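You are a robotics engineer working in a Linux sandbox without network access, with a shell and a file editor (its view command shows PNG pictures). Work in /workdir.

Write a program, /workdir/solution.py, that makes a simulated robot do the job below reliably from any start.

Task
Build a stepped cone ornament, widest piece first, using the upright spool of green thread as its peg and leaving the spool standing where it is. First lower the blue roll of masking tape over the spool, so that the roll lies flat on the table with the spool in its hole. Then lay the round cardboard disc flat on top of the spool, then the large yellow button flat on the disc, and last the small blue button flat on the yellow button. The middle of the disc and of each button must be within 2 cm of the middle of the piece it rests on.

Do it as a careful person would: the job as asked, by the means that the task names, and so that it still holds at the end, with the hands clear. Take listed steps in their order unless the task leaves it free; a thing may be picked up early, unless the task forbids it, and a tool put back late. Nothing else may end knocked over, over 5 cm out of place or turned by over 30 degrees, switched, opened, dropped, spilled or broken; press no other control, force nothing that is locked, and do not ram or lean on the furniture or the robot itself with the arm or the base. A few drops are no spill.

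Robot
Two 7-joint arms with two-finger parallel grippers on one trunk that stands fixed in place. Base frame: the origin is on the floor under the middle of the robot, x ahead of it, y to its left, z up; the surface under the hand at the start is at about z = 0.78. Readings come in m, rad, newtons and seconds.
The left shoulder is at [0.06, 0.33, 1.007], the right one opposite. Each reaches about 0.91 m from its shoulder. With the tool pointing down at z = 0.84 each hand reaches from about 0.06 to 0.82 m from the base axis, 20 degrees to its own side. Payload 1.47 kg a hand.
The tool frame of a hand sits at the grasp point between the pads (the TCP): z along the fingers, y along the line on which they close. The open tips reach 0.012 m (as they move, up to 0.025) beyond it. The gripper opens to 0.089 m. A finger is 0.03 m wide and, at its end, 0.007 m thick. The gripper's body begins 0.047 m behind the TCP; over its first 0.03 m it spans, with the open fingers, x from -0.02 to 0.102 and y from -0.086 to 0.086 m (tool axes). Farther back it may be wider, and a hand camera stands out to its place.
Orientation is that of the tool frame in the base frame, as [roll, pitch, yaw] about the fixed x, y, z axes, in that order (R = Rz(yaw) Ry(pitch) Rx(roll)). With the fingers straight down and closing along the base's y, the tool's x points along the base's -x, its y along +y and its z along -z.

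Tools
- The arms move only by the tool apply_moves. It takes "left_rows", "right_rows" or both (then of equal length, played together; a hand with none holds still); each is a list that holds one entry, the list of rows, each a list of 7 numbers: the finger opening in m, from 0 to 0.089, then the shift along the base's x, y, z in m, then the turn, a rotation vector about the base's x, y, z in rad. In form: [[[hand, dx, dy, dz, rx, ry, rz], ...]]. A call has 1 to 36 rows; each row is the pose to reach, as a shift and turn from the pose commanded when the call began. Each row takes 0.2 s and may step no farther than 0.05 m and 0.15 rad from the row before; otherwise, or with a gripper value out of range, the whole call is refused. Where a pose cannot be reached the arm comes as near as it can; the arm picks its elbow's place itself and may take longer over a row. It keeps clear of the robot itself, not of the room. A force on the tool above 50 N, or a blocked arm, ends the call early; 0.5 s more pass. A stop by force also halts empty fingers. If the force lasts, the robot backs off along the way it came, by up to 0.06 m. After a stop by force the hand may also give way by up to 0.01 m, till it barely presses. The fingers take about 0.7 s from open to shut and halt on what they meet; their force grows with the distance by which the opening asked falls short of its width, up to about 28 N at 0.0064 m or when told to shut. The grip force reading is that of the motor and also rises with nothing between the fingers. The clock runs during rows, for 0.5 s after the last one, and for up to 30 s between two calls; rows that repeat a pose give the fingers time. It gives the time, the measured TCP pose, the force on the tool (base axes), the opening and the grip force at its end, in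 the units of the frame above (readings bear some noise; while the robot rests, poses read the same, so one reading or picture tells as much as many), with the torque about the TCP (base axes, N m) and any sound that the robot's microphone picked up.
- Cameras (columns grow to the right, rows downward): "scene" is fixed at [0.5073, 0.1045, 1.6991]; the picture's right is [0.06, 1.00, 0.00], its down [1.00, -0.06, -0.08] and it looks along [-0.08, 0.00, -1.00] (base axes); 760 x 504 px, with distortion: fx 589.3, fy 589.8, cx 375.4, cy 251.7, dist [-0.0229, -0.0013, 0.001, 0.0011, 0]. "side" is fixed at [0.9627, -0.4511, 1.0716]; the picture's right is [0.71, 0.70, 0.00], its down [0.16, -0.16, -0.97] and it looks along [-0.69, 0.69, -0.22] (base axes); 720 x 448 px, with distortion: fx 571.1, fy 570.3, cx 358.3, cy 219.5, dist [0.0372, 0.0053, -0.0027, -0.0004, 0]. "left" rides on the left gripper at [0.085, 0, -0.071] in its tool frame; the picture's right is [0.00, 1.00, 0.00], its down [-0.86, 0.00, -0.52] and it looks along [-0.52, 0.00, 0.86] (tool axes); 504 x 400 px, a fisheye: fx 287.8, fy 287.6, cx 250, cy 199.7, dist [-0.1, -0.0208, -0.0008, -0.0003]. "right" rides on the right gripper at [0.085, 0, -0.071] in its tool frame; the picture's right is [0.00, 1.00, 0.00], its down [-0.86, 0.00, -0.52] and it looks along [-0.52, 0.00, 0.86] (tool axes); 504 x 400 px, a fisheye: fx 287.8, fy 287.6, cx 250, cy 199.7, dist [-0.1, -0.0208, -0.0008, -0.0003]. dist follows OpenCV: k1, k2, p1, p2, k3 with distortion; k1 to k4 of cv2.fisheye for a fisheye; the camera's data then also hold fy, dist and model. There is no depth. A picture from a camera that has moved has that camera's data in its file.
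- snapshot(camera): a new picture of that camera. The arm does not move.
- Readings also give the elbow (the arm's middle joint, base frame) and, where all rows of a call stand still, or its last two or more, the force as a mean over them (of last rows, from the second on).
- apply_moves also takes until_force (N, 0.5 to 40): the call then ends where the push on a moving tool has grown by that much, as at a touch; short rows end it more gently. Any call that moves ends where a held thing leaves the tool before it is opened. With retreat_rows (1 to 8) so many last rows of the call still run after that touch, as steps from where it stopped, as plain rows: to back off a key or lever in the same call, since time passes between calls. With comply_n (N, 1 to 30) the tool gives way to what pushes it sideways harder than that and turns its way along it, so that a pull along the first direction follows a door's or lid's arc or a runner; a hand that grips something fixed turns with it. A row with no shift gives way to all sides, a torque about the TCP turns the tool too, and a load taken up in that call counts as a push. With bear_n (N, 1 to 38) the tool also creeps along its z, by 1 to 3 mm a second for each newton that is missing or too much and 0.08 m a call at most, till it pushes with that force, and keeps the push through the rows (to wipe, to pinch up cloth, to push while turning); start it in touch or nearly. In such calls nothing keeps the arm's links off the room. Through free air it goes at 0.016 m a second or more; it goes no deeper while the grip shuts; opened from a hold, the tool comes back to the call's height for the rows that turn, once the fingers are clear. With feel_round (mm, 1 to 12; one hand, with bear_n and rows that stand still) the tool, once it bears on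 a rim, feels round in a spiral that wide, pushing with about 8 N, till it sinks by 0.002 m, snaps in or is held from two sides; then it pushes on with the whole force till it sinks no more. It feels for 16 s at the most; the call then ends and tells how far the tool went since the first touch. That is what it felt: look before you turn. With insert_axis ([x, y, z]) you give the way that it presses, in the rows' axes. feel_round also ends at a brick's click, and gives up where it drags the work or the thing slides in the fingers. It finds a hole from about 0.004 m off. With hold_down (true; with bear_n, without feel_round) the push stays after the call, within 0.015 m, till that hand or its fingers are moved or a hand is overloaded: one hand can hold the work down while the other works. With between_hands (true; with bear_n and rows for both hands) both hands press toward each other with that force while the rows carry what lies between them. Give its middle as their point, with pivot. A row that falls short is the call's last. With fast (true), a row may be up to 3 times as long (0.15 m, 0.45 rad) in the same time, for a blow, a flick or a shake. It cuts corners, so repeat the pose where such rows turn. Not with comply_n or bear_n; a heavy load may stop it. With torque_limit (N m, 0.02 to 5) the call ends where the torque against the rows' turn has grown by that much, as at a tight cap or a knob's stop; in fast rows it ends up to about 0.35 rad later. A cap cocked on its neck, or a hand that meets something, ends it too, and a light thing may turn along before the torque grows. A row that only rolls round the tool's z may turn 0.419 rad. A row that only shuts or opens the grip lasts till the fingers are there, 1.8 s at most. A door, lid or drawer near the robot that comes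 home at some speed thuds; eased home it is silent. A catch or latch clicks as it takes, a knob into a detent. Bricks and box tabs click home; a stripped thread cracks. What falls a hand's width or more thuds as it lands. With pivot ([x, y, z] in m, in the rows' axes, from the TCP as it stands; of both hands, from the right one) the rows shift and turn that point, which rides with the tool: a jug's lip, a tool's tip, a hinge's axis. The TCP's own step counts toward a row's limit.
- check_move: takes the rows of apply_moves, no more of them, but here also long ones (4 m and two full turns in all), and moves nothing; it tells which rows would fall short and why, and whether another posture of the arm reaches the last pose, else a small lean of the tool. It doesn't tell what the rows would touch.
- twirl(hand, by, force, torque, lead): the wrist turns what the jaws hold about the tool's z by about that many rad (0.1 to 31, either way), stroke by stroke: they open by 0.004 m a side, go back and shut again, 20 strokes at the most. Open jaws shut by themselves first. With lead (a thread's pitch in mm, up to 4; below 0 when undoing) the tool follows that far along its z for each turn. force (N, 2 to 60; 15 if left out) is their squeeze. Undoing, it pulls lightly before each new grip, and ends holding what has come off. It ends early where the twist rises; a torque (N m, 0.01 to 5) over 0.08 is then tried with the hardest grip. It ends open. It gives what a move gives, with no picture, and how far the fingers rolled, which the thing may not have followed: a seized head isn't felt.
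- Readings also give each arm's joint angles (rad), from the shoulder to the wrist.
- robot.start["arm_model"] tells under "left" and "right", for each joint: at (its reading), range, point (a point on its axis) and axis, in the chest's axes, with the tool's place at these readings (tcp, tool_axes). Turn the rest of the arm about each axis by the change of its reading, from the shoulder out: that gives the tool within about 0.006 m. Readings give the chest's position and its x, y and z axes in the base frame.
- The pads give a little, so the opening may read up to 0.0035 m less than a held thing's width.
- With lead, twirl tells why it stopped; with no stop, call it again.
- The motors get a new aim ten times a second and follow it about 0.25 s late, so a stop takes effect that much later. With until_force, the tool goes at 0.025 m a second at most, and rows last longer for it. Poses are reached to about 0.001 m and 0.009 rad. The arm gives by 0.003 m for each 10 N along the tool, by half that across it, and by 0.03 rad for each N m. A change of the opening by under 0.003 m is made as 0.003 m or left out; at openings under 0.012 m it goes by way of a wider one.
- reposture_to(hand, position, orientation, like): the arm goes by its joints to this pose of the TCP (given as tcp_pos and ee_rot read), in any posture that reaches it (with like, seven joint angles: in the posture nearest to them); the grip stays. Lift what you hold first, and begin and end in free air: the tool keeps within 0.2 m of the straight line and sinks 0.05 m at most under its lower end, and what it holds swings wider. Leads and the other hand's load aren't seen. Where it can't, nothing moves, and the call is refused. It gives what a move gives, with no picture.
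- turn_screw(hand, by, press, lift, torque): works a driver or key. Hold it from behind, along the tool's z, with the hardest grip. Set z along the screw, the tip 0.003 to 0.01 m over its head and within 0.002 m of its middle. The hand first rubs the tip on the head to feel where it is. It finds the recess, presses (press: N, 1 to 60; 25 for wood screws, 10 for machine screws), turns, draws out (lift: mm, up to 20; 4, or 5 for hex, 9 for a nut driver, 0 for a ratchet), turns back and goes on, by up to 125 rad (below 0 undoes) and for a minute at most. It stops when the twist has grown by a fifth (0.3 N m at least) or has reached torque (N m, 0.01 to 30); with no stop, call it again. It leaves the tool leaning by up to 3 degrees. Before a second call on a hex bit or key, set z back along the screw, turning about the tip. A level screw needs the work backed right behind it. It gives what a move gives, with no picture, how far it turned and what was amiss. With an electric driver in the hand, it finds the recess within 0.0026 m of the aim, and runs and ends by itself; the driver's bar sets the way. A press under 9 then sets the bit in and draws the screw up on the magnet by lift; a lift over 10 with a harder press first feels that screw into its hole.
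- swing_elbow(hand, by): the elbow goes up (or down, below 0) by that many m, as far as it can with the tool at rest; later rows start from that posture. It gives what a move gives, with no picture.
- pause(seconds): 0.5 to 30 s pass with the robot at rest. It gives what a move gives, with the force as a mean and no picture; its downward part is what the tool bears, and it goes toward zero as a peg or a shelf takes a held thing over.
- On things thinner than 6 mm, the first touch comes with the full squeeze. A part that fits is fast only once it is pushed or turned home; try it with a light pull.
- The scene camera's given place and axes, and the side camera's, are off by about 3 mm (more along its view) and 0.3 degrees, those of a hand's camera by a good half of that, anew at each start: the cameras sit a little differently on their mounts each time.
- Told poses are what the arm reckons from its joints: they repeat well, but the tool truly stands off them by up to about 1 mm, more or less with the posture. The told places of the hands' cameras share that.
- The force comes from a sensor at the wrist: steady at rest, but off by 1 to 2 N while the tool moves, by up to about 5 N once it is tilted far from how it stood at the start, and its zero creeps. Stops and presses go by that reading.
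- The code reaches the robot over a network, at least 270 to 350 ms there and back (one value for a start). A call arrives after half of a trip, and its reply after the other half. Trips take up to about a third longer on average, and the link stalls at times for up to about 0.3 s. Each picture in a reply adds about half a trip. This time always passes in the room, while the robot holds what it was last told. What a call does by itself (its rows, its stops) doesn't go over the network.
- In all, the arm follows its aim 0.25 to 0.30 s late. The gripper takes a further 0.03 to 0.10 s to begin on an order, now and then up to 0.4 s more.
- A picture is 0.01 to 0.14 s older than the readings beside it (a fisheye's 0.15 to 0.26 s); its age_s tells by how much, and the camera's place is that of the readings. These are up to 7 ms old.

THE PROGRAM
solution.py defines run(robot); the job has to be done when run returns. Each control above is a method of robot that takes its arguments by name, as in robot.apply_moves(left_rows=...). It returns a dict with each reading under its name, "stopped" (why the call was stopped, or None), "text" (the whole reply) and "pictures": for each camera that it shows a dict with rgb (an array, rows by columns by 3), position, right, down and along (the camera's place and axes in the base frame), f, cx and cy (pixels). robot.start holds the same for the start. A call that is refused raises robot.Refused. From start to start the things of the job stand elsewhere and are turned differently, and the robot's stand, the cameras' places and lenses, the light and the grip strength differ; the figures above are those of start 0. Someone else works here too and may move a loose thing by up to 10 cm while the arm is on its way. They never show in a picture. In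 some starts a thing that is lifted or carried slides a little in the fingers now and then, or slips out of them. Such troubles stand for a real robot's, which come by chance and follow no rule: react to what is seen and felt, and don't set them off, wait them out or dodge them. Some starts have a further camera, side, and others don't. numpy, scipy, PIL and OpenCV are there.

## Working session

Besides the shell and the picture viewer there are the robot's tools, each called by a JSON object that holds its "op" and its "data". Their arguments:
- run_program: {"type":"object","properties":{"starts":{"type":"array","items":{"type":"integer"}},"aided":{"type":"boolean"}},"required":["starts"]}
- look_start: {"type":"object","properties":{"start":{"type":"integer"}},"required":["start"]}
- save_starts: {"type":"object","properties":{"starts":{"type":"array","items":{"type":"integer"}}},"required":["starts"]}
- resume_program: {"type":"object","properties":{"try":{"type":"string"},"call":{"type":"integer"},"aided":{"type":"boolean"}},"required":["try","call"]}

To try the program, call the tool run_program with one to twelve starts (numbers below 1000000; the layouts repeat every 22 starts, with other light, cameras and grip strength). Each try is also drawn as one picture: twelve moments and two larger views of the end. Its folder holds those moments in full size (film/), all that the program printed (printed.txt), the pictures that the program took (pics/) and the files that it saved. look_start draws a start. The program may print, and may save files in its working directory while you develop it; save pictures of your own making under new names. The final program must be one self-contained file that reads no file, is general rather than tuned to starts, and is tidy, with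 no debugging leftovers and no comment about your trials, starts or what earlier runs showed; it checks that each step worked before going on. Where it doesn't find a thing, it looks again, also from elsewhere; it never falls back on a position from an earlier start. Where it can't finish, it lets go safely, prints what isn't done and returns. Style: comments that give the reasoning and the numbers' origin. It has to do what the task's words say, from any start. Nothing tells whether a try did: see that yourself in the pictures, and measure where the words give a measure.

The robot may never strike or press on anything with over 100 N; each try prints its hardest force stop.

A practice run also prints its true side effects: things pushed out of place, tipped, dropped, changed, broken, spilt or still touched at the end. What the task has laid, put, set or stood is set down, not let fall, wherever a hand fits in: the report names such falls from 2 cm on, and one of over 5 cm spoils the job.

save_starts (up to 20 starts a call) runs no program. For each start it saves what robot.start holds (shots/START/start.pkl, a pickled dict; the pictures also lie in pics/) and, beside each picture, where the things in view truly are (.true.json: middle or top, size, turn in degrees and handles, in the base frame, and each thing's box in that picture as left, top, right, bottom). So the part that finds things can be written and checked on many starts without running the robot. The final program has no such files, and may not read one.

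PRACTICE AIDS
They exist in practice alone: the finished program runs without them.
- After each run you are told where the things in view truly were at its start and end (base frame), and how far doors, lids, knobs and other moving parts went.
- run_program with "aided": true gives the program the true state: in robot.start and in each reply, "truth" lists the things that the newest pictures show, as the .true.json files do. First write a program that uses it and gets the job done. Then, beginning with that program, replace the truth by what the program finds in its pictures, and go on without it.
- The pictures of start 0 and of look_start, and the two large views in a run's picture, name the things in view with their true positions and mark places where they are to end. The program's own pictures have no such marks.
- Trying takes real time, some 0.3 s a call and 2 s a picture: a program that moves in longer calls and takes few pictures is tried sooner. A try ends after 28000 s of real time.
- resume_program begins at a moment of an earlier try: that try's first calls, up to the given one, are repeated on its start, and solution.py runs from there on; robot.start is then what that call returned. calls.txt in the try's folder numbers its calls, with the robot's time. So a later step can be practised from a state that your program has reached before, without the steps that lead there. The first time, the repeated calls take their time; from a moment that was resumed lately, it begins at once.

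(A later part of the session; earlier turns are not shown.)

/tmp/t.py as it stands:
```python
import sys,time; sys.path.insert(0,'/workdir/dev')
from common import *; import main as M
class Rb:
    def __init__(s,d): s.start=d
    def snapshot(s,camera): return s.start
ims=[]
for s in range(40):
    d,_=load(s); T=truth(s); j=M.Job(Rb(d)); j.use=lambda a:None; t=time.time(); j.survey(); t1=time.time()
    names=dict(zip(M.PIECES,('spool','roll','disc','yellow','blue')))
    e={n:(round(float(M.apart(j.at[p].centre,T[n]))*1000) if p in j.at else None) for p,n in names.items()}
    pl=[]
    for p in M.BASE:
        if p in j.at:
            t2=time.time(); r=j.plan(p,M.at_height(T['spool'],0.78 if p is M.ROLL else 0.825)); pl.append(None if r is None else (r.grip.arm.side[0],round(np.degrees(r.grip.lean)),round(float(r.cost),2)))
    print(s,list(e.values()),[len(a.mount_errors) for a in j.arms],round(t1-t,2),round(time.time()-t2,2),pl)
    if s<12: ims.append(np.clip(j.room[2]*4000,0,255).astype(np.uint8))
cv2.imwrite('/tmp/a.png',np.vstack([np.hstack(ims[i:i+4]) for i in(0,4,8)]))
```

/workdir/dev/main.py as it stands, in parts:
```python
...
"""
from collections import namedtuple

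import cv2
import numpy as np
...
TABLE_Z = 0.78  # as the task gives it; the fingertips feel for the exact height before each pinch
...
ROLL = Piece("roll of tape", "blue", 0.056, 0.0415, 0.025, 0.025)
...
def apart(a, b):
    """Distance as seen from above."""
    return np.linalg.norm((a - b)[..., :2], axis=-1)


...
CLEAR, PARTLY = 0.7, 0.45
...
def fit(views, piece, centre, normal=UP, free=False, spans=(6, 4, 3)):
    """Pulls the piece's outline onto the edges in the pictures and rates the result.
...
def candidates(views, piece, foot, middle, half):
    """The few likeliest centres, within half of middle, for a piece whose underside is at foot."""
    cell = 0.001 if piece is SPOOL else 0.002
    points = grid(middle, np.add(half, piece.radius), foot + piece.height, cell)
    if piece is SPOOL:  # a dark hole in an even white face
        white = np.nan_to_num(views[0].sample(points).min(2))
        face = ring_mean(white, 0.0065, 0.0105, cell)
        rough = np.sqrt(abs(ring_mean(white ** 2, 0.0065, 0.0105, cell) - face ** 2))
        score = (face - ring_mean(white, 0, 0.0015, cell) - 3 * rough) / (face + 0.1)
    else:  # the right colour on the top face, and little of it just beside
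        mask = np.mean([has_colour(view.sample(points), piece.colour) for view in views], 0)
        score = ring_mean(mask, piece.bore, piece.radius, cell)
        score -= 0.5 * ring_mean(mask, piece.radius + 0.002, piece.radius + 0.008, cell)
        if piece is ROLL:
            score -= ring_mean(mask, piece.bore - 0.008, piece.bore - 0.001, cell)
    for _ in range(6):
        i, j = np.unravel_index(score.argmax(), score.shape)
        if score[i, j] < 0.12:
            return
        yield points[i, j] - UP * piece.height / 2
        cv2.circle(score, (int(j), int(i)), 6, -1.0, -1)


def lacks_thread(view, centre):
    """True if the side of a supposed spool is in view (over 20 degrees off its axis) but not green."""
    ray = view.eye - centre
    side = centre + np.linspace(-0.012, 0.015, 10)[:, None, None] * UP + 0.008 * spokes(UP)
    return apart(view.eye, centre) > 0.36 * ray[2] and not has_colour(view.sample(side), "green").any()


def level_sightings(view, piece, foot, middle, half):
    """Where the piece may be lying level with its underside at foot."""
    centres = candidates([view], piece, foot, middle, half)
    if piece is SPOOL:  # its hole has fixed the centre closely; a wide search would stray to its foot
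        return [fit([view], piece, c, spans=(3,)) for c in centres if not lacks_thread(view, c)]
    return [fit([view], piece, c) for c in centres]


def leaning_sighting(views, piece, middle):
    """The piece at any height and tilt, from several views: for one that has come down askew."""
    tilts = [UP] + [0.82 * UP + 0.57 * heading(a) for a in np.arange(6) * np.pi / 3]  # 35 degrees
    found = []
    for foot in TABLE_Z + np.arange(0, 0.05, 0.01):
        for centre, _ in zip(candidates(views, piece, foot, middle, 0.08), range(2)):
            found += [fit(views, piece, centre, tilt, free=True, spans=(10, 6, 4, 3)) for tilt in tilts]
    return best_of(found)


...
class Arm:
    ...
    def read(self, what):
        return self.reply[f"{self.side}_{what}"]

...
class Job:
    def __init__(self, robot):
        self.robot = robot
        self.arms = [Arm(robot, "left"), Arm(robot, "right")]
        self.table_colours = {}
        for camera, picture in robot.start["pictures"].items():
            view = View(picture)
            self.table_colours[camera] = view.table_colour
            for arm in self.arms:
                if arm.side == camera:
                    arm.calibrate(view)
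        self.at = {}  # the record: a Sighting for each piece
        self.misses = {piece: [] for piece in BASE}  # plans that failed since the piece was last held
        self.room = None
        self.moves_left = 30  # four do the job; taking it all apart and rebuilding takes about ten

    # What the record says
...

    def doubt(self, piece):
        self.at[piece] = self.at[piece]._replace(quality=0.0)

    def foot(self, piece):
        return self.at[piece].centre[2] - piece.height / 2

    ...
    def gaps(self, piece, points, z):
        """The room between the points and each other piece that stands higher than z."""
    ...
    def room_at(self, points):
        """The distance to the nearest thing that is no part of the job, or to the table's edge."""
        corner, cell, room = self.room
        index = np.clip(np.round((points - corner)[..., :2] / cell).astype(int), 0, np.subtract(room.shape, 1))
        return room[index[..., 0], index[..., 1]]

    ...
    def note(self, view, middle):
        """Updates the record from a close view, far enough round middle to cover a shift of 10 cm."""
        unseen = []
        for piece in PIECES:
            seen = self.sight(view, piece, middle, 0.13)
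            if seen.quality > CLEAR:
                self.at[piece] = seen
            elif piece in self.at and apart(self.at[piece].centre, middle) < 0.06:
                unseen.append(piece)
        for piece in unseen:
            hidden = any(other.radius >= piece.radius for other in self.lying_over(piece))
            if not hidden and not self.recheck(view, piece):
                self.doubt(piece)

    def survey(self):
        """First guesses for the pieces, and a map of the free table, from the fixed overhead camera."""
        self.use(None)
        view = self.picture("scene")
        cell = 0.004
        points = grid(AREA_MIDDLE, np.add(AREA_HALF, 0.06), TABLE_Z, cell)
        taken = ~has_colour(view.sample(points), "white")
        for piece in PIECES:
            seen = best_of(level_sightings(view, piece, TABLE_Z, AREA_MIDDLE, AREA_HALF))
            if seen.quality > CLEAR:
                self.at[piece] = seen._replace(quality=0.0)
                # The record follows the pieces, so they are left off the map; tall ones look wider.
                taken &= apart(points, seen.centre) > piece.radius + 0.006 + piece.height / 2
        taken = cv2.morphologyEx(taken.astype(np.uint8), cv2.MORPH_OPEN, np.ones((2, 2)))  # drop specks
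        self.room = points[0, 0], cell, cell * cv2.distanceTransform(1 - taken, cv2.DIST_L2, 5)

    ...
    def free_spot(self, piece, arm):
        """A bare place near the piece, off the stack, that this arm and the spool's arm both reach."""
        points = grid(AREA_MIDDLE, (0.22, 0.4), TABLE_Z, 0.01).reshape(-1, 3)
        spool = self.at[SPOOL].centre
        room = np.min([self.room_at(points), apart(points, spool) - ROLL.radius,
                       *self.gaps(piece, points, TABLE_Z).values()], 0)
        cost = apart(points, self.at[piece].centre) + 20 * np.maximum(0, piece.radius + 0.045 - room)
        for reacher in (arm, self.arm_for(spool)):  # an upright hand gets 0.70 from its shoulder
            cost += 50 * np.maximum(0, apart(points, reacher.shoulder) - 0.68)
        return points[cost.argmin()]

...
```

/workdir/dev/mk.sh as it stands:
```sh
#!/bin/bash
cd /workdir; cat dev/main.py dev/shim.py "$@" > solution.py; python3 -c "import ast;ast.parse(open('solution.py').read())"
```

View /tmp/a.png

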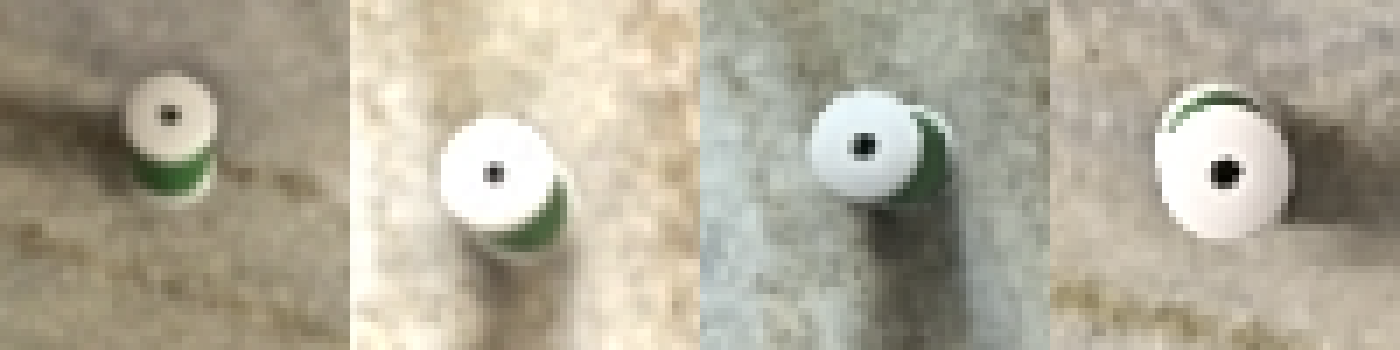

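```bash
cd /workdir && python3 - <<'E'
import re
p='dev/main.py'; s=open(p).read()
s=s.replace("from collections import namedtuple\n","from collections import namedtuple\nfrom itertools import islice\n")
s=s.replace('''    """The few likeliest centres, within half of middle, for a piece whose underside is at foot."""''','''    """Likely centres within half of middle, the best first, for a piece whose underside is at foot."""''')
s=s.replace('''    for _ in range(6):
        i, j = np.unravel''','''    for _ in range(60):
        i, j = np.unravel''')
s=s.replace('''        return [fit([view], piece, c, spans=(3,)) for c in centres if not lacks_thread(view, c)]
    return [fit([view], piece, c) for c in centres]''','''        centres = (centre for centre in centres if not lacks_thread(view, centre))
        return [fit([view], piece, centre, spans=(3,)) for centre in islice(centres, 6)]
    return [fit([view], piece, centre) for centre in islice(centres, 6)]''')
s=s.replace("for centre, _ in zip(candidates(views, piece, foot, middle, 0.08), range(2)):","for centre in islice(candidates(views, piece, foot, middle, 0.08), 2):")
s=s.replace('''        self.room = None
''','''        self.room = None
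        self.near_edge = np.inf  # the least x at which a piece has been seen lying on the table
''')
s=s.replace('''    def doubt(self, piece):''','''    def record(self, piece, seen):
        self.at[piece] = seen
        self.near_edge = min(self.near_edge, seen.centre[0] - piece.radius)

    def doubt(self, piece):''')
s=s.replace('''            if seen.quality > CLEAR:
                self.at[piece] = seen
''','''            if seen.quality > CLEAR:
                self.record(piece, seen)
''')
s=s.replace("self.at[piece] = seen._replace(quality=0.0)\n                # The record","self.record(piece, seen._replace(quality=0.0))\n                # The record")
s=s.replace('''        room = np.min([self.room_at(points), apart(points, spool) - ROLL.radius,
                       *self.gaps(piece, points, TABLE_Z).values()], 0)''','''        # The floor can look like the table, so the table is trusted only as far as pieces have lain on it.
        room = np.min([self.room_at(points), points[:, 0] - self.near_edge, apart(points, spool) - ROLL.radius,
                       *self.gaps(piece, points, TABLE_Z).values()], 0)''')
s=s.replace("is no part of the job, or to the table's edge.","is no part of the job.")
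open(p,'w').write(s)
E
dev/mk.sh; python3 /tmp/t.py | cut -c1-60 | grep None
```

```text
18 [2, None, 1, 2, 1] [1, 1] 0.44 0.14 [('r', 0, 0.0), ('r',
28 [None, 7, None, 7, 6] [1, 1] 0.42 0.1 [('r', 0, 0.34), ('
29 [10, None, 9, 9, 9] [1, 1] 0.47 0.11 [('l', 0, 0.04), ('l
32 [2, 2, 2, None, None] [1, 1] 0.39 0.11 [('l', 0, 0.83), (
38 [5, 8, 8, 8, None] [1, 1] 0.43 0.1 [('l', 0, 0.8), ('l', 
```

{"op": "run_program", "data": {"starts": [0], "aided": true}}

```text
start 0: the program ran to its end; ended at 165 s after 88 calls; force stops 0; side effects: none; picture: runs/008_start0/film.png
truly, at the start (base frame, m): masking tape middle [0.491, 0.235, 0.792], turned -13.0 degrees; marble table top [0.785, 0.0, 0.78], turned -90.0 degrees; cardboard disc middle [0.618, -0.011, 0.782], turned -43.0 degrees; thread spool middle [0.637, 0.121, 0.801], turned -90.0 degrees; button middle [0.515, -0.016, 0.782], turned 139.0 degrees; button middle [0.456, 0.027, 0.782], turned 109.0 degrees; button middle [0.695, -0.262, 0.782], turned -90.0 degrees; button middle [0.678, -0.335, 0.782], turned 51.0 degrees; wide blue brush middle [0.665, 0.37, 0.786], turned -88.0 degrees; button middle [0.669, -0.372, 0.782], turned 98.0 degrees; thin red brush middle [0.7, 0.36, 0.783], turned -82.0 degrees
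truly, at the end (base frame, m): masking tape middle [0.639, 0.12, 0.792], turned -21.0 degrees; marble table top [0.785, 0.0, 0.78], turned -90.0 degrees; cardboard disc middle [0.638, 0.12, 0.825], turned -31.0 degrees; thread spool middle [0.637, 0.121, 0.801], turned -90.0 degrees; button middle [0.639, 0.121, 0.829], turned -177.0 degrees; button middle [0.639, 0.122, 0.832], turned 126.0 degrees
truly, parts that move: glue gun trigger turns from 0 (shut) to 24 (open) degrees: -0 at the start, -0 to -0 on the way, -0 at the end
The ornament is built.
```

```bash
cd /workdir && grep -v "^    #.* n[0-9]" runs/008_start0/trace.txt | cut -c1-260
```

```text
    #5 picture scene
      truth maskin [0.4910 0.2350 0.7920] t0; cardbo [0.6180 -0.0110 0.7820] t0; thread [0.6370 0.1210 0.8010] t0; button [0.5150 -0.0160 0.7820] t0; button [0.4560 0.0270 0.7820] t0
  survey spoo q0.00 [0.6326 0.1198 0.8015] t0; roll q0.00 [0.4864 0.2343 0.7925] t0; card q0.00 [0.6140 -0.0119 0.7820] t0; yell q0.00 [0.5108 -0.0172 0.7820] t0; blue q0.00 [0.4514 0.0257 0.7820] t0 (0.55s)
    #7 picture left
      truth maskin [0.4910 0.2350 0.7920] t0; cardbo [0.6180 -0.0110 0.7820] t0; thread [0.6370 0.1210 0.8010] t0; button [0.5150 -0.0160 0.7820] t0; button [0.4560 0.0270 0.7820] t0
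  note spoo q0.73 [0.6389 0.1210 0.8015] t0; roll q0.94 [0.4915 0.2363 0.7925] t0; card q1.00 [0.6189 -0.0115 0.7820] t0; yell q0.79 [0.5159 -0.0161 0.7820] t0; blue q0.00 [0.4514 0.0257 0.7820] t0 (0.10s)
  examine spool True q0.73 [0.6389 0.1210 0.8015] t0 cal [1, 1] (0.12s)
    #9 picture left
      truth maskin [0.4910 0.2350 0.7920] t0; cardbo [0.6180 -0.0110 0.7820] t0; thread [0.6370 0.1210 0.8010] t0; button [0.5150 -0.0160 0.7820] t0; button [0.4560 0.0270 0.7820] t0
  note spoo q0.73 [0.6389 0.1210 0.8015] t0; roll q0.97 [0.4917 0.2358 0.7925] t0; card q1.00 [0.6189 -0.0115 0.7820] t0; yell q0.79 [0.5159 -0.0161 0.7820] t0; blue q0.00 [0.4514 0.0257 0.7820] t0 (0.10s)
  examine roll of tape True q0.97 [0.4917 0.2358 0.7925] t0 cal [1, 1] (0.11s)
  plan roll of tape cost 1.05 left lean 0.00 shift 0.000 left -0.0465 turns 0.10 0.08 (0.08s)
  hindrance None (0.00s)
    #12 picture left
      truth maskin [0.4910 0.2350 0.7920] t0; cardbo [0.6180 -0.0110 0.7820] t0; thread [0.6370 0.1210 0.8010] t0; button [0.5150 -0.0160 0.7820] t0; button [0.4560 0.0270 0.7820] t0
  recheck roll of tape q0.84 [0.4912 0.2363 0.7925] t0 (0.01s)
  pick roll of tape True (0.04s)
    #17 picture left
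      truth maskin [0.6220 0.2150 0.8570] t0; cardbo [0.6180 -0.0110 0.7820] t0; thread [0.6370 0.1210 0.8010] t0; button [0.5150 -0.0160 0.7820] t0; button [0.4560 0.0270 0.7820] t0
  recheck spool q0.72 [0.6384 0.1214 0.8015] t0 (0.00s)
  lower roll of tape True rest 0.0002 (0.01s)
  transfer roll of tape True  (0.08s)
    #24 picture left
      truth maskin [0.6390 0.1200 0.7920] t0; cardbo [0.6180 -0.0110 0.7820] t0; thread [0.6370 0.1210 0.8010] t0; button [0.5150 -0.0160 0.7820] t0; button [0.4560 0.0270 0.7820] t0
  note spoo q0.97 [0.6386 0.1211 0.8015] t0; roll q0.97 [0.6398 0.1208 0.7925] t0; card q0.98 [0.6188 -0.0117 0.7820] t0; yell q0.79 [0.5160 -0.0164 0.7820] t0; blue q0.00 [0.4514 0.0257 0.7820] t0 (0.11s)
  examine roll of tape True q0.97 [0.6398 0.1208 0.7925] t0 cal [2, 1] (0.13s)
    #26 picture left
      truth maskin [0.6390 0.1200 0.7920] t0; cardbo [0.6180 -0.0110 0.7820] t0; thread [0.6370 0.1210 0.8010] t0; button [0.5150 -0.0160 0.7820] t0; button [0.4560 0.0270 0.7820] t0
  note spoo q0.97 [0.6386 0.1211 0.8015] t0; roll q0.77 [0.6401 0.1220 0.7925] t0; card q1.00 [0.6196 -0.0103 0.7820] t0; yell q0.93 [0.5160 -0.0159 0.7820] t0; blue q0.00 [0.4514 0.0257 0.7820] t0 (0.09s)
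  examine cardboard disc True q1.00 [0.6196 -0.0103 0.7820] t0 cal [2, 1] (0.11s)
  plan cardboard disc cost 0.00 left lean 0.00 shift 0.000 left 0.0 turns 0.00 0.00 (0.09s)
  hindrance None (0.00s)
    #29 picture left
      truth maskin [0.6390 0.1200 0.7920] t0; cardbo [0.6180 -0.0110 0.7820] t0; thread [0.6370 0.1210 0.8010] t0; button [0.5150 -0.0160 0.7820] t0; button [0.4560 0.0270 0.7820] t0
  recheck cardboard disc q0.88 [0.6180 -0.0100 0.7820] t0 (0.01s)
  pick cardboard disc True (0.04s)
    #36 picture left
      truth maskin [0.6390 0.1200 0.7920] t0; cardbo [0.5660 0.0570 0.8460] t0; thread [0.6370 0.1210 0.8010] t0; button [0.5150 -0.0160 0.7820] t0; button [0.4560 0.0270 0.7820] t0
  recheck spool q0.78 [0.6381 0.1215 0.8015] t0 (0.00s)
  lower cardboard disc True rest 0.0008 (0.00s)
  transfer cardboard disc True  (0.08s)
    #42 picture left
      truth maskin [0.6390 0.1200 0.7920] t0; cardbo [0.6380 0.1200 0.8250] t0; thread [0.6370 0.1210 0.8010] t0; button [0.5150 -0.0160 0.7820] t0; button [0.4560 0.0270 0.7820] t0
  note spoo q0.78 [0.6381 0.1215 0.8015] t0; roll q0.84 [0.6397 0.1211 0.7925] t0; card q0.87 [0.6387 0.1215 0.8250] t0; yell q0.86 [0.5158 -0.0159 0.7820] t0; blue q0.00 [0.4514 0.0257 0.7820] t0 (0.15s)
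  examine cardboard disc True q0.87 [0.6387 0.1215 0.8250] t0 cal [3, 1] (0.16s)
    #44 picture left
      truth maskin [0.6390 0.1200 0.7920] t0; cardbo [0.6380 0.1200 0.8250] t0; thread [0.6370 0.1210 0.8010] t0; button [0.5150 -0.0160 0.7820] t0; button [0.4560 0.0270 0.7820] t0
  note spoo q0.78 [0.6381 0.1215 0.8015] t0; roll q0.84 [0.6397 0.1211 0.7925] t0; card q0.87 [0.6387 0.1215 0.8250] t0; yell q1.00 [0.5163 -0.0158 0.7820] t0; blue q1.00 [0.4569 0.0273 0.7820] t0 (0.08s)
  examine yellow button True q1.00 [0.5163 -0.0158 0.7820] t0 cal [3, 1] (0.10s)
  plan yellow button cost 0.00 left lean 0.00 shift 0.000 left 0.0 turns 0.00 0.00 (0.11s)
  hindrance None (0.00s)
    #47 picture left
      truth maskin [0.6390 0.1200 0.7920] t0; cardbo [0.6380 0.1200 0.8250] t0; thread [0.6370 0.1210 0.8010] t0; button [0.5560 -0.0860 0.7820] t0; button [0.4560 0.0270 0.7820] t0
  recheck yellow button none (0.00s)
  pick yellow button False (0.02s)
  transfer yellow button False  (0.02s)
    #51 picture left
      truth maskin [0.6390 0.1200 0.7920] t0; cardbo [0.6380 0.1200 0.8250] t0; thread [0.6370 0.1210 0.8010] t0; button [0.5560 -0.0860 0.7820] t0; button [0.4560 0.0270 0.7820] t0
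  note spoo q0.78 [0.6381 0.1215 0.8015] t0; roll q0.84 [0.6397 0.1211 0.7925] t0; card q0.87 [0.6387 0.1215 0.8250] t0; yell q1.00 [0.5583 -0.0856 0.7820] t0; blue q1.00 [0.4571 0.0276 0.7820] t0 (0.09s)
  examine yellow button True q1.00 [0.5583 -0.0856 0.7820] t0 cal [3, 1] (0.10s)
  plan yellow button cost 0.18 left lean 0.00 shift 0.000 left 0.0 turns -0.52 0.00 (0.13s)
  hindrance None (0.00s)
    #54 picture left
      truth maskin [0.6390 0.1200 0.7920] t0; cardbo [0.6380 0.1200 0.8250] t0; thread [0.6370 0.1210 0.8010] t0; button [0.5560 -0.0860 0.7820] t0; button [0.4560 0.0270 0.7820] t0
  recheck yellow button q1.00 [0.5569 -0.0852 0.7820] t0 (0.01s)
  pick yellow button True (0.04s)
    #61 picture left
      truth maskin [0.6390 0.1200 0.7920] t0; cardbo [0.6380 0.1200 0.8250] t0; thread [0.6370 0.1210 0.8010] t0; button [0.5800 0.0720 0.8460] t0; button [0.4560 0.0270 0.7820] t0
  recheck cardboard disc q0.95 [0.6391 0.1220 0.8250] t0 (0.01s)
  lower yellow button True rest 0.0001 (0.00s)
  transfer yellow button True  (0.09s)
    #67 picture left
      truth maskin [0.6390 0.1200 0.7920] t0; cardbo [0.6380 0.1200 0.8250] t0; thread [0.6370 0.1210 0.8010] t0; button [0.6390 0.1210 0.8290] t0; button [0.4560 0.0270 0.7820] t0
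  note spoo q0.78 [0.6381 0.1215 0.8015] t0; roll q0.86 [0.6397 0.1210 0.7925] t0; card q0.87 [0.6389 0.1212 0.8250] t0; yell q0.95 [0.6395 0.1216 0.8290] t0; blue q1.00 [0.4571 0.0276 0.7820] t0 (0.17s)
  examine yellow button True q0.95 [0.6395 0.1216 0.8290] t0 cal [4, 1] (0.19s)
    #69 picture left
      truth maskin [0.6390 0.1200 0.7920] t0; cardbo [0.6380 0.1200 0.8250] t0; thread [0.6370 0.1210 0.8010] t0; button [0.6390 0.1210 0.8290] t0; button [0.4560 0.0270 0.7820] t0
  note spoo q0.78 [0.6381 0.1215 0.8015] t0; roll q0.86 [0.6397 0.1210 0.7925] t0; card q0.87 [0.6389 0.1212 0.8250] t0; yell q0.95 [0.6395 0.1216 0.8290] t0; blue q1.00 [0.4571 0.0271 0.7820] t0 (0.07s)
  examine blue button True q1.00 [0.4571 0.0271 0.7820] t0 cal [5, 1] (0.09s)
  plan blue button cost 0.00 left lean 0.00 shift 0.000 left 0.0 turns 0.00 0.00 (0.12s)
  hindrance None (0.00s)
    #72 picture left
      truth maskin [0.6390 0.1200 0.7920] t0; cardbo [0.6380 0.1200 0.8250] t0; thread [0.6370 0.1210 0.8010] t0; button [0.6390 0.1210 0.8290] t0; button [0.4560 0.0270 0.7820] t0
  recheck blue button q0.80 [0.4566 0.0276 0.7820] t0 (0.01s)
  pick blue button True (0.04s)
    #79 picture left
      truth maskin [0.6390 0.1200 0.7920] t0; cardbo [0.6380 0.1200 0.8250] t0; thread [0.6370 0.1210 0.8010] t0; button [0.6390 0.1210 0.8290] t0; button [0.5810 0.0720 0.8460] t0
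  recheck yellow button q1.00 [0.6396 0.1225 0.8290] t0 (0.01s)
  lower blue button True rest -0.0002 (0.00s)
  transfer blue button True  (0.09s)
    #85 picture left
      truth maskin [0.6390 0.1200 0.7920] t0; cardbo [0.6380 0.1200 0.8250] t0; thread [0.6370 0.1210 0.8010] t0; button [0.6390 0.1210 0.8290] t0; button [0.6390 0.1220 0.8320] t0
  note spoo q0.78 [0.6381 0.1215 0.8015] t0; roll q0.83 [0.6396 0.1208 0.7925] t0; card q0.87 [0.6388 0.1210 0.8250] t0; yell q1.00 [0.6396 0.1225 0.8290] t0; blue q1.00 [0.6397 0.1228 0.8330] t0 (0.16s)
  examine blue button True q1.00 [0.6397 0.1228 0.8330] t0 cal [6, 1] (0.18s)
```

View /workdir/runs/008_start0/film.png

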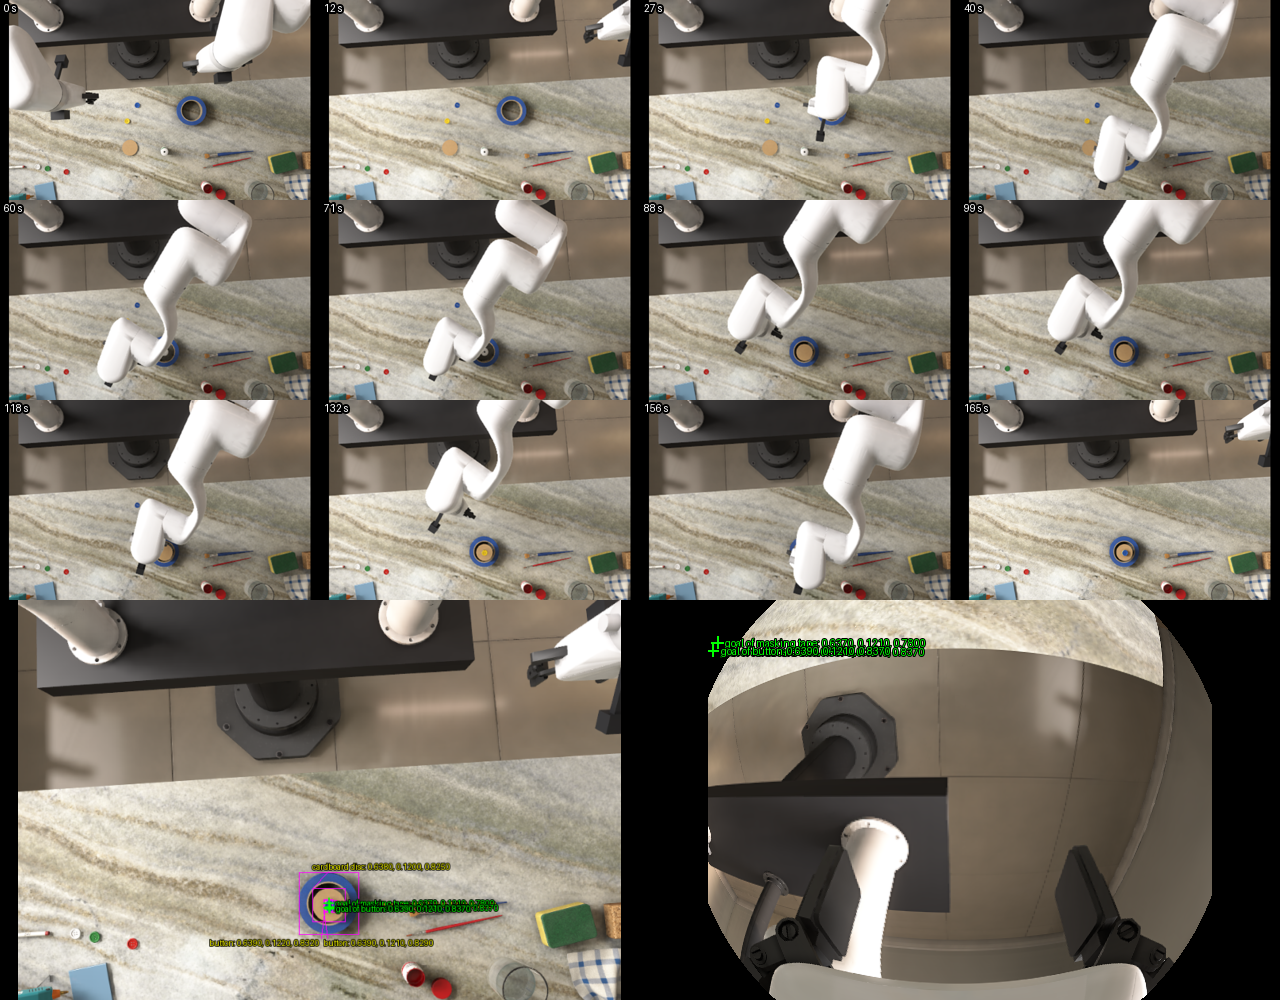

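{"op": "run_program", "data": {"starts": [1,2,3,4,5,6,7,8,9,10], "aided": true}}

```text
start 1: the program ran to its end; ended at 158 s after 83 calls; force stops 0; side effects: none; picture: runs/009_start1/film.png
truly, at the start (base frame, m): masking tape middle [0.433, 0.328, 0.792], turned -83.0 degrees; marble table top [0.785, 0.0, 0.78], turned -90.0 degrees; cardboard disc middle [0.451, -0.145, 0.782], turned -17.0 degrees; thread spool middle [0.76, 0.175, 0.801], turned -90.0 degrees; button middle [0.592, -0.172, 0.782], turned 23.0 degrees; button middle [0.47, 0.012, 0.782], turned 109.0 degrees; button middle [0.695, -0.262, 0.782], turned -90.0 degrees; button middle [0.678, -0.335, 0.782], turned 51.0 degrees; wide blue brush middle [0.665, 0.37, 0.786], turned -88.0 degrees; button middle [0.669, -0.372, 0.782], turned 98.0 degrees; thin red brush middle [0.7, 0.36, 0.783], turned -82.0 degrees; crayon middle [0.665, -0.47, 0.784], turned -90.0 degrees; red paint pot middle [0.78, 0.27, 0.802], turned -90.0 degrees; drip tile middle [0.77, -0.345, 0.783], turned -82.0 degrees
truly, at the end (base frame, m): masking tape middle [0.761, 0.174, 0.792], turned -120.0 degrees; marble table top [0.785, 0.0, 0.78], turned -90.0 degrees; cardboard disc middle [0.761, 0.175, 0.825], turned 22.0 degrees; thread spool middle [0.76, 0.175, 0.801], turned -90.0 degrees; button middle [0.762, 0.177, 0.829], turned 67.0 degrees; button middle [0.762, 0.178, 0.832], turned 144.0 degrees
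truly, parts that move: loaded hot glue stick slides from 0 (shut) to 46 (open) mm: 0 at the start, 0 to 0 on the way, 0 at the end
The ornament is built.

start 2: the program ran to its end; ended at 168 s after 87 calls; force stops 0; side effects: none; picture: runs/009_start2/film.png
truly, at the start (base frame, m): masking tape middle [0.535, 0.201, 0.792], turned -71.0 degrees; marble table top [0.785, -0.05, 0.78], turned -90.0 degrees; cardboard disc middle [0.568, -0.156, 0.782], turned 69.0 degrees; thread spool middle [0.675, 0.065, 0.801], turned -90.0 degrees; button middle [0.652, -0.151, 0.782], turned -82.0 degrees; button middle [0.462, -0.064, 0.782], turned -140.0 degrees; button middle [0.695, -0.312, 0.782], turned -90.0 degrees; button middle [0.678, -0.385, 0.782], turned 51.0 degrees; button middle [0.669, -0.422, 0.782], turned 98.0 degrees
truly, at the end (base frame, m): masking tape middle [0.677, 0.064, 0.792], turned -79.0 degrees; marble table top [0.785, -0.05, 0.78], turned -90.0 degrees; cardboard disc middle [0.677, 0.064, 0.825], turned 89.0 degrees; thread spool middle [0.675, 0.065, 0.801], turned -90.0 degrees; button middle [0.677, 0.067, 0.829], turned -66.0 degrees; button middle [0.678, 0.068, 0.832], turned -119.0 degrees
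truly, parts that move: loaded hot glue stick slides from 0 (shut) to 46 (open) mm: 0 at the start, 0 to 0 on the way, 0 at the end
The ornament is built.

start 3: the program ran to its end; ended at 184 s after 99 calls; force stops 0; side effects: none; picture: runs/009_start3/film.png
truly, at the start (base frame, m): masking tape middle [0.391, 0.291, 0.792], turned 112.0 degrees; marble table top [0.735, 0.0, 0.78], turned -90.0 degrees; cardboard disc middle [0.375, -0.078, 0.782], turned 124.0 degrees; thread spool middle [0.608, 0.075, 0.801], turned -90.0 degrees; button middle [0.446, 0.041, 0.782], turned -175.0 degrees; button middle [0.479, 0.072, 0.782], turned -133.0 degrees; button middle [0.645, -0.262, 0.782], turned -90.0 degrees; wide blue brush middle [0.615, 0.37, 0.786], turned -88.0 degrees; button middle [0.628, -0.335, 0.782], turned 51.0 degrees; thin red brush middle [0.65, 0.36, 0.783], turned -82.0 degrees; button middle [0.619, -0.372, 0.782], turned 98.0 degrees; red paint pot middle [0.73, 0.27, 0.802], turned -90.0 degrees; drip tile middle [0.72, -0.345, 0.783], turned -82.0 degrees
truly, at the end (base frame, m): masking tape middle [0.608, 0.074, 0.792], turned 94.0 degrees; marble table top [0.735, 0.0, 0.78], turned -90.0 degrees; cardboard disc middle [0.609, 0.073, 0.825], turned 152.0 degrees; thread spool middle [0.608, 0.075, 0.801], turned -90.0 degrees; button middle [0.611, 0.071, 0.829], turned 178.0 degrees; button middle [0.611, 0.072, 0.832], turned -127.0 degrees; crayon middle [0.615, -0.47, 0.784], turned -90.0 degrees; eraser middle [0.62, -0.57, 0.786], turned -90.0 degrees; button middle [0.619, -0.372, 0.782], turned 98.0 degrees; wide blue brush middle [0.615, 0.37, 0.786], turned -88.0 degrees; button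 middle [0.628, -0.335, 0.782], turned 51.0 degrees
truly, parts that move: loaded hot glue stick slides from 0 (shut) to 46 (open) mm: 0 at the start, 0 to 0 on the way, 0 at the end
The ornament is built.

start 4: the program ran to its end; ended at 63 s after 27 calls; force stops 0; side effects: none; picture: runs/009_start4/film.png
truly, at the start (base frame, m): masking tape middle [0.493, 0.233, 0.792], turned -91.0 degrees; marble table top [0.785, 0.0, 0.78], turned -90.0 degrees; cardboard disc middle [0.449, -0.106, 0.782], turned -164.0 degrees; thread spool middle [0.546, 0.07, 0.801], turned -90.0 degrees; button middle [0.505, -0.224, 0.782], turned 164.0 degrees; button middle [0.582, -0.021, 0.782], turned -113.0 degrees; wide blue brush middle [0.665, 0.37, 0.786], turned -88.0 degrees; thin red brush middle [0.7, 0.36, 0.783], turned -82.0 degrees
truly, at the end (base frame, m): masking tape middle [0.493, 0.233, 0.792], turned -91.0 degrees; marble table top [0.785, 0.0, 0.78], turned -90.0 degrees; cardboard disc middle [0.449, -0.106, 0.782], turned -164.0 degrees; thread spool middle [0.546, 0.07, 0.801], turned -90.0 degrees; button middle [0.505, -0.224, 0.782], turned 164.0 degrees; button middle [0.582, -0.021, 0.782], turned -113.0 degrees
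truly, parts that move: loaded hot glue stick slides from 0 (shut) to 46 (open) mm: 0 at the start, 0 to 0 on the way, 0 at the end
Stopped, as the spool can't be found standing upright. Not in place: roll of tape, cardboard disc, yellow button, blue button

start 5: the program ran to its end; ended at 151 s after 81 calls; force stops 0; side effects: none; picture: runs/009_start5/film.png
truly, at the start (base frame, m): masking tape middle [0.297, 0.158, 0.792], turned 78.0 degrees; marble table top [0.635, -0.15, 0.78], turned -90.0 degrees; cardboard disc middle [0.273, -0.165, 0.782], turned -49.0 degrees; thread spool middle [0.588, -0.129, 0.801], turned -90.0 degrees; button middle [0.383, -0.145, 0.782], turned 167.0 degrees; button middle [0.404, -0.066, 0.782], turned -23.0 degrees; button middle [0.545, -0.412, 0.782], turned -90.0 degrees; button middle [0.528, -0.485, 0.782], turned 51.0 degrees; button middle [0.519, -0.522, 0.782], turned 98.0 degrees; wide blue brush middle [0.515, 0.22, 0.786], turned -88.0 degrees; drip tile middle [0.62, -0.495, 0.783], turned -82.0 degrees; thin red brush middle [0.55, 0.21, 0.783], turned -82.0 degrees; red paint pot middle [0.63, 0.12, 0.802], turned -90.0 degrees; crayon middle [0.515, -0.62, 0.784], turned -90.0 degrees; hot glue gun middle [0.62, -0.62, 0.832], turned 90.0 degrees; glue gun trigger middle [0.62, -0.614, 0.815], turned to -0.0 degrees (shut 0.0, open 24.0)
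truly, at the end (base frame, m): masking tape middle [0.59, -0.13, 0.792], turned 36.0 degrees; marble table top [0.635, -0.15, 0.78], turned -90.0 degrees; cardboard disc middle [0.59, -0.13, 0.825], turned -67.0 degrees; thread spool middle [0.588, -0.129, 0.801], turned -90.0 degrees; button middle [0.591, -0.131, 0.829], turned 157.0 degrees; button middle [0.593, -0.131, 0.832], turned -40.0 degrees; button middle [0.519, -0.522, 0.782], turned 98.0 degrees; button middle [0.528, -0.485, 0.782], turned 51.0 degrees; crayon middle [0.515, -0.62, 0.784], turned -90.0 degrees; sponge middle [0.56, 0.42, 0.796]; button middle [0.545, -0.412, 0.782], turned -90.0 degrees; sanding block middle [0.56, 0.56, 0.795], turned -90.0 degrees; loaded hot glue stick middle [0.62, -0.667, 0.884], slid to 0.0 (shut 0.0, open 0.046); hot glue gun middle [0.62, -0.62, 0.832], turned 90.0 degrees; drip tile middle [0.62, -0.495, 0.783], turned -82.0 degrees; glue gun trigger middle [0.62, -0.614, 0.815], turned to -0.0 degrees (shut 0.0, open 24.0)
truly, parts that move: glue gun trigger turns from 0 (shut) to 24 (open) degrees: -0 at the start, -0 to -0 on the way, -0 at the end; loaded hot glue stick slides from 0 (shut) to 46 (open) mm: 0 at the start, 0 to 0 on the way, 0 at the end
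The ornament is built.

start 6: the program ran to its end; ended at 1024 s after 570 calls; force stops 0; side effects: none; picture: runs/009_start6/film.png
truly, at the start (base frame, m): masking tape middle [0.543, 0.223, 0.792], turned -25.0 degrees; marble table top [0.785, -0.1, 0.78], turned -90.0 degrees; cardboard disc middle [0.459, -0.231, 0.782], turned 0.0 degrees; thread spool middle [0.672, -0.141, 0.801], turned -90.0 degrees; button middle [0.613, -0.248, 0.782], turned 1.0 degrees; button middle [0.527, -0.041, 0.782], turned 132.0 degrees; wide blue brush middle [0.665, 0.27, 0.786], turned -88.0 degrees; thin red brush middle [0.7, 0.26, 0.783], turned -82.0 degrees; red paint pot middle [0.78, 0.17, 0.802], turned -90.0 degrees; button middle [0.695, -0.362, 0.782], turned -90.0 degrees; button middle [0.678, -0.435, 0.782], turned 51.0 degrees; red paint cap middle [0.815, 0.225, 0.785], turned -90.0 degrees; button middle [0.669, -0.472, 0.782], turned 98.0 degrees
truly, at the end (base frame, m): masking tape middle [0.675, -0.141, 0.792], turned 3.0 degrees; marble table top [0.785, -0.1, 0.78], turned -90.0 degrees; cardboard disc middle [0.673, -0.141, 0.825], turned 4.0 degrees; thread spool middle [0.672, -0.141, 0.801], turned -90.0 degrees; button middle [0.673, -0.14, 0.829], turned 10.0 degrees; button middle [0.631, -0.079, 0.782], turned 156.0 degrees
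truly, parts that move: glue gun trigger turns from 0 (shut) to 24 (open) degrees: -0 at the start, -0 to -0 on the way, -0 at the end; loaded hot glue stick slides from 0 (shut) to 46 (open) mm: 0 at the start, 0 to 0 on the way, 0 at the end
The blue button slipped out of the fingers.
The blue button slipped out of the fingers.
The blue button slipped out of the fingers.
The blue button slipped out of the fingers.
The blue button slipped out of the fingers.
The blue button slipped out of the fingers.
The blue button slipped out of the fingers.
Stopped, as the blue button would not stay in the hand or in its place. Not in place: blue button

start 7: the program ran to its end; ended at 174 s after 98 calls; force stops 0; side effects: none; picture: runs/009_start7/film.png
truly, at the start (base frame, m): masking tape middle [0.449, 0.134, 0.792], turned 77.0 degrees; marble table top [0.785, 0.0, 0.78], turned -90.0 degrees; cardboard disc middle [0.563, -0.118, 0.782], turned 51.0 degrees; thread spool middle [0.648, 0.073, 0.801], turned -90.0 degrees; button middle [0.568, -0.029, 0.782], turned -109.0 degrees; button middle [0.478, 0.006, 0.782], turned -64.0 degrees; wide blue brush middle [0.665, 0.37, 0.786], turned -88.0 degrees; thin red brush middle [0.7, 0.36, 0.783], turned -82.0 degrees
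truly, at the end (base frame, m): masking tape middle [0.649, 0.07, 0.792], turned 80.0 degrees; marble table top [0.785, 0.0, 0.78], turned -90.0 degrees; cardboard disc middle [0.649, 0.073, 0.825], turned 69.0 degrees; thread spool middle [0.648, 0.073, 0.801], turned -90.0 degrees; button middle [0.649, 0.073, 0.829], turned -97.0 degrees; button middle [0.65, 0.074, 0.832], turned -50.0 degrees
The ornament is built.

start 8: the program ran to its end; ended at 184 s after 87 calls; force stops 0; side effects: none; picture: runs/009_start8/film.png
truly, at the start (base frame, m): masking tape middle [0.499, 0.19, 0.792], turned -87.0 degrees; marble table top [0.735, -0.05, 0.78], turned -90.0 degrees; cardboard disc middle [0.451, -0.162, 0.782], turned 78.0 degrees; thread spool middle [0.545, 0.034, 0.801], turned -90.0 degrees; button middle [0.501, -0.218, 0.782], turned -56.0 degrees; button middle [0.506, -0.05, 0.782], turned 157.0 degrees; wide blue brush middle [0.615, 0.32, 0.786], turned -88.0 degrees; thin red brush middle [0.65, 0.31, 0.783], turned -82.0 degrees; button middle [0.645, -0.312, 0.782], turned -90.0 degrees; red paint pot middle [0.73, 0.22, 0.802], turned -90.0 degrees; button middle [0.628, -0.385, 0.782], turned 51.0 degrees; button middle [0.619, -0.422, 0.782], turned 98.0 degrees; red paint cap middle [0.765, 0.275, 0.785], turned -90.0 degrees; drip tile middle [0.72, -0.395, 0.783], turned -82.0 degrees; brush water glass middle [0.75, 0.4, 0.826], turned -90.0 degrees
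truly, at the end (base frame, m): masking tape middle [0.543, 0.033, 0.792], turned -133.0 degrees; marble table top [0.735, -0.05, 0.78], turned -90.0 degrees; cardboard disc middle [0.546, 0.035, 0.825], turned 92.0 degrees; thread spool middle [0.545, 0.034, 0.801], turned -90.0 degrees; button middle [0.545, 0.038, 0.829], turned -44.0 degrees; button middle [0.545, 0.04, 0.832], turned 147.0 degrees; crayon middle [0.615, -0.52, 0.784], turned -90.0 degrees; button middle [0.619, -0.422, 0.782], turned 98.0 degrees; button middle [0.628, -0.385, 0.782], turned 51.0 degrees; eraser middle [0.62, -0.62, 0.786], turned -90.0 degrees; sponge middle [0.66, 0.52, 0.796]; wide blue brush middle [0.615, 0.32, 0.786], turned -88.0 degrees
truly, parts that move: glue gun trigger turns from 0 (shut) to 24 (open) degrees: -0 at the start, -0 to -0 on the way, -0 at the end; loaded hot glue stick slides from 0 (shut) to 46 (open) mm: 0 at the start, 0 to 0 on the way, 0 at the end
The ornament is built.

start 9: the program ran to its end; ended at 394 s after 251 calls; force stops 0; side effects: none; picture: runs/009_start9/film.png
truly, at the start (base frame, m): masking tape middle [0.494, 0.127, 0.792], turned 111.0 degrees; marble table top [0.785, 0.0, 0.78], turned -90.0 degrees; cardboard disc middle [0.497, -0.104, 0.782], turned -64.0 degrees; thread spool middle [0.651, -0.034, 0.801], turned -90.0 degrees; button middle [0.564, -0.203, 0.782], turned 88.0 degrees; button middle [0.544, 0.034, 0.782], turned -134.0 degrees; wide blue brush middle [0.665, 0.37, 0.786], turned -88.0 degrees; button middle [0.695, -0.262, 0.782], turned -90.0 degrees; button middle [0.678, -0.335, 0.782], turned 51.0 degrees; thin red brush middle [0.7, 0.36, 0.783], turned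 -82.0 degrees; button middle [0.669, -0.372, 0.782], turned 98.0 degrees; red paint pot middle [0.78, 0.27, 0.802], turned -90.0 degrees
truly, at the end (base frame, m): masking tape middle [0.653, -0.034, 0.792], turned 91.0 degrees; marble table top [0.785, 0.0, 0.78], turned -90.0 degrees; cardboard disc middle [0.653, -0.035, 0.825], turned -64.0 degrees; thread spool middle [0.651, -0.034, 0.801], turned -90.0 degrees; button middle [0.654, -0.033, 0.829], turned 100.0 degrees; button middle [0.544, 0.034, 0.782], turned -134.0 degrees
truly, parts that move: glue gun trigger turns from 0 (shut) to 24 (open) degrees: -0 at the start, -0 to -0 on the way, -0 at the end; loaded hot glue stick slides from 0 (shut) to 46 (open) mm: 0 at the start, 0 to 0 on the way, 0 at the end
Stopped, as the stack doesn't stay as it is built. Not in place: blue button

start 10: the program ran to its end; ended at 174 s after 99 calls; force stops 0; side effects: none; picture: runs/009_start10/film.png
truly, at the start (base frame, m): masking tape middle [0.596, 0.021, 0.792], turned 150.0 degrees; marble table top [0.785, 0.05, 0.78], turned -90.0 degrees; cardboard disc middle [0.469, -0.005, 0.782], turned -76.0 degrees; thread spool middle [0.593, 0.136, 0.801], turned -90.0 degrees; button middle [0.413, 0.003, 0.782], turned -118.0 degrees; button middle [0.426, 0.079, 0.782], turned -125.0 degrees; wide blue brush middle [0.665, 0.42, 0.786], turned -88.0 degrees; thin red brush middle [0.7, 0.41, 0.783], turned -82.0 degrees; red paint pot middle [0.78, 0.32, 0.802], turned -90.0 degrees; red paint cap middle [0.815, 0.375, 0.785], turned -90.0 degrees; brush water glass middle [0.8, 0.5, 0.826], turned -90.0 degrees; button middle [0.695, -0.212, 0.782], turned -90.0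 degrees
truly, at the end (base frame, m): masking tape middle [0.594, 0.137, 0.792], turned -171.0 degrees; marble table top [0.785, 0.05, 0.78], turned -90.0 degrees; cardboard disc middle [0.594, 0.136, 0.825], turned -56.0 degrees; thread spool middle [0.593, 0.136, 0.801], turned -90.0 degrees; button middle [0.595, 0.137, 0.829], turned -71.0 degrees; button middle [0.595, 0.138, 0.832], turned -126.0 degrees
The ornament is built.
```

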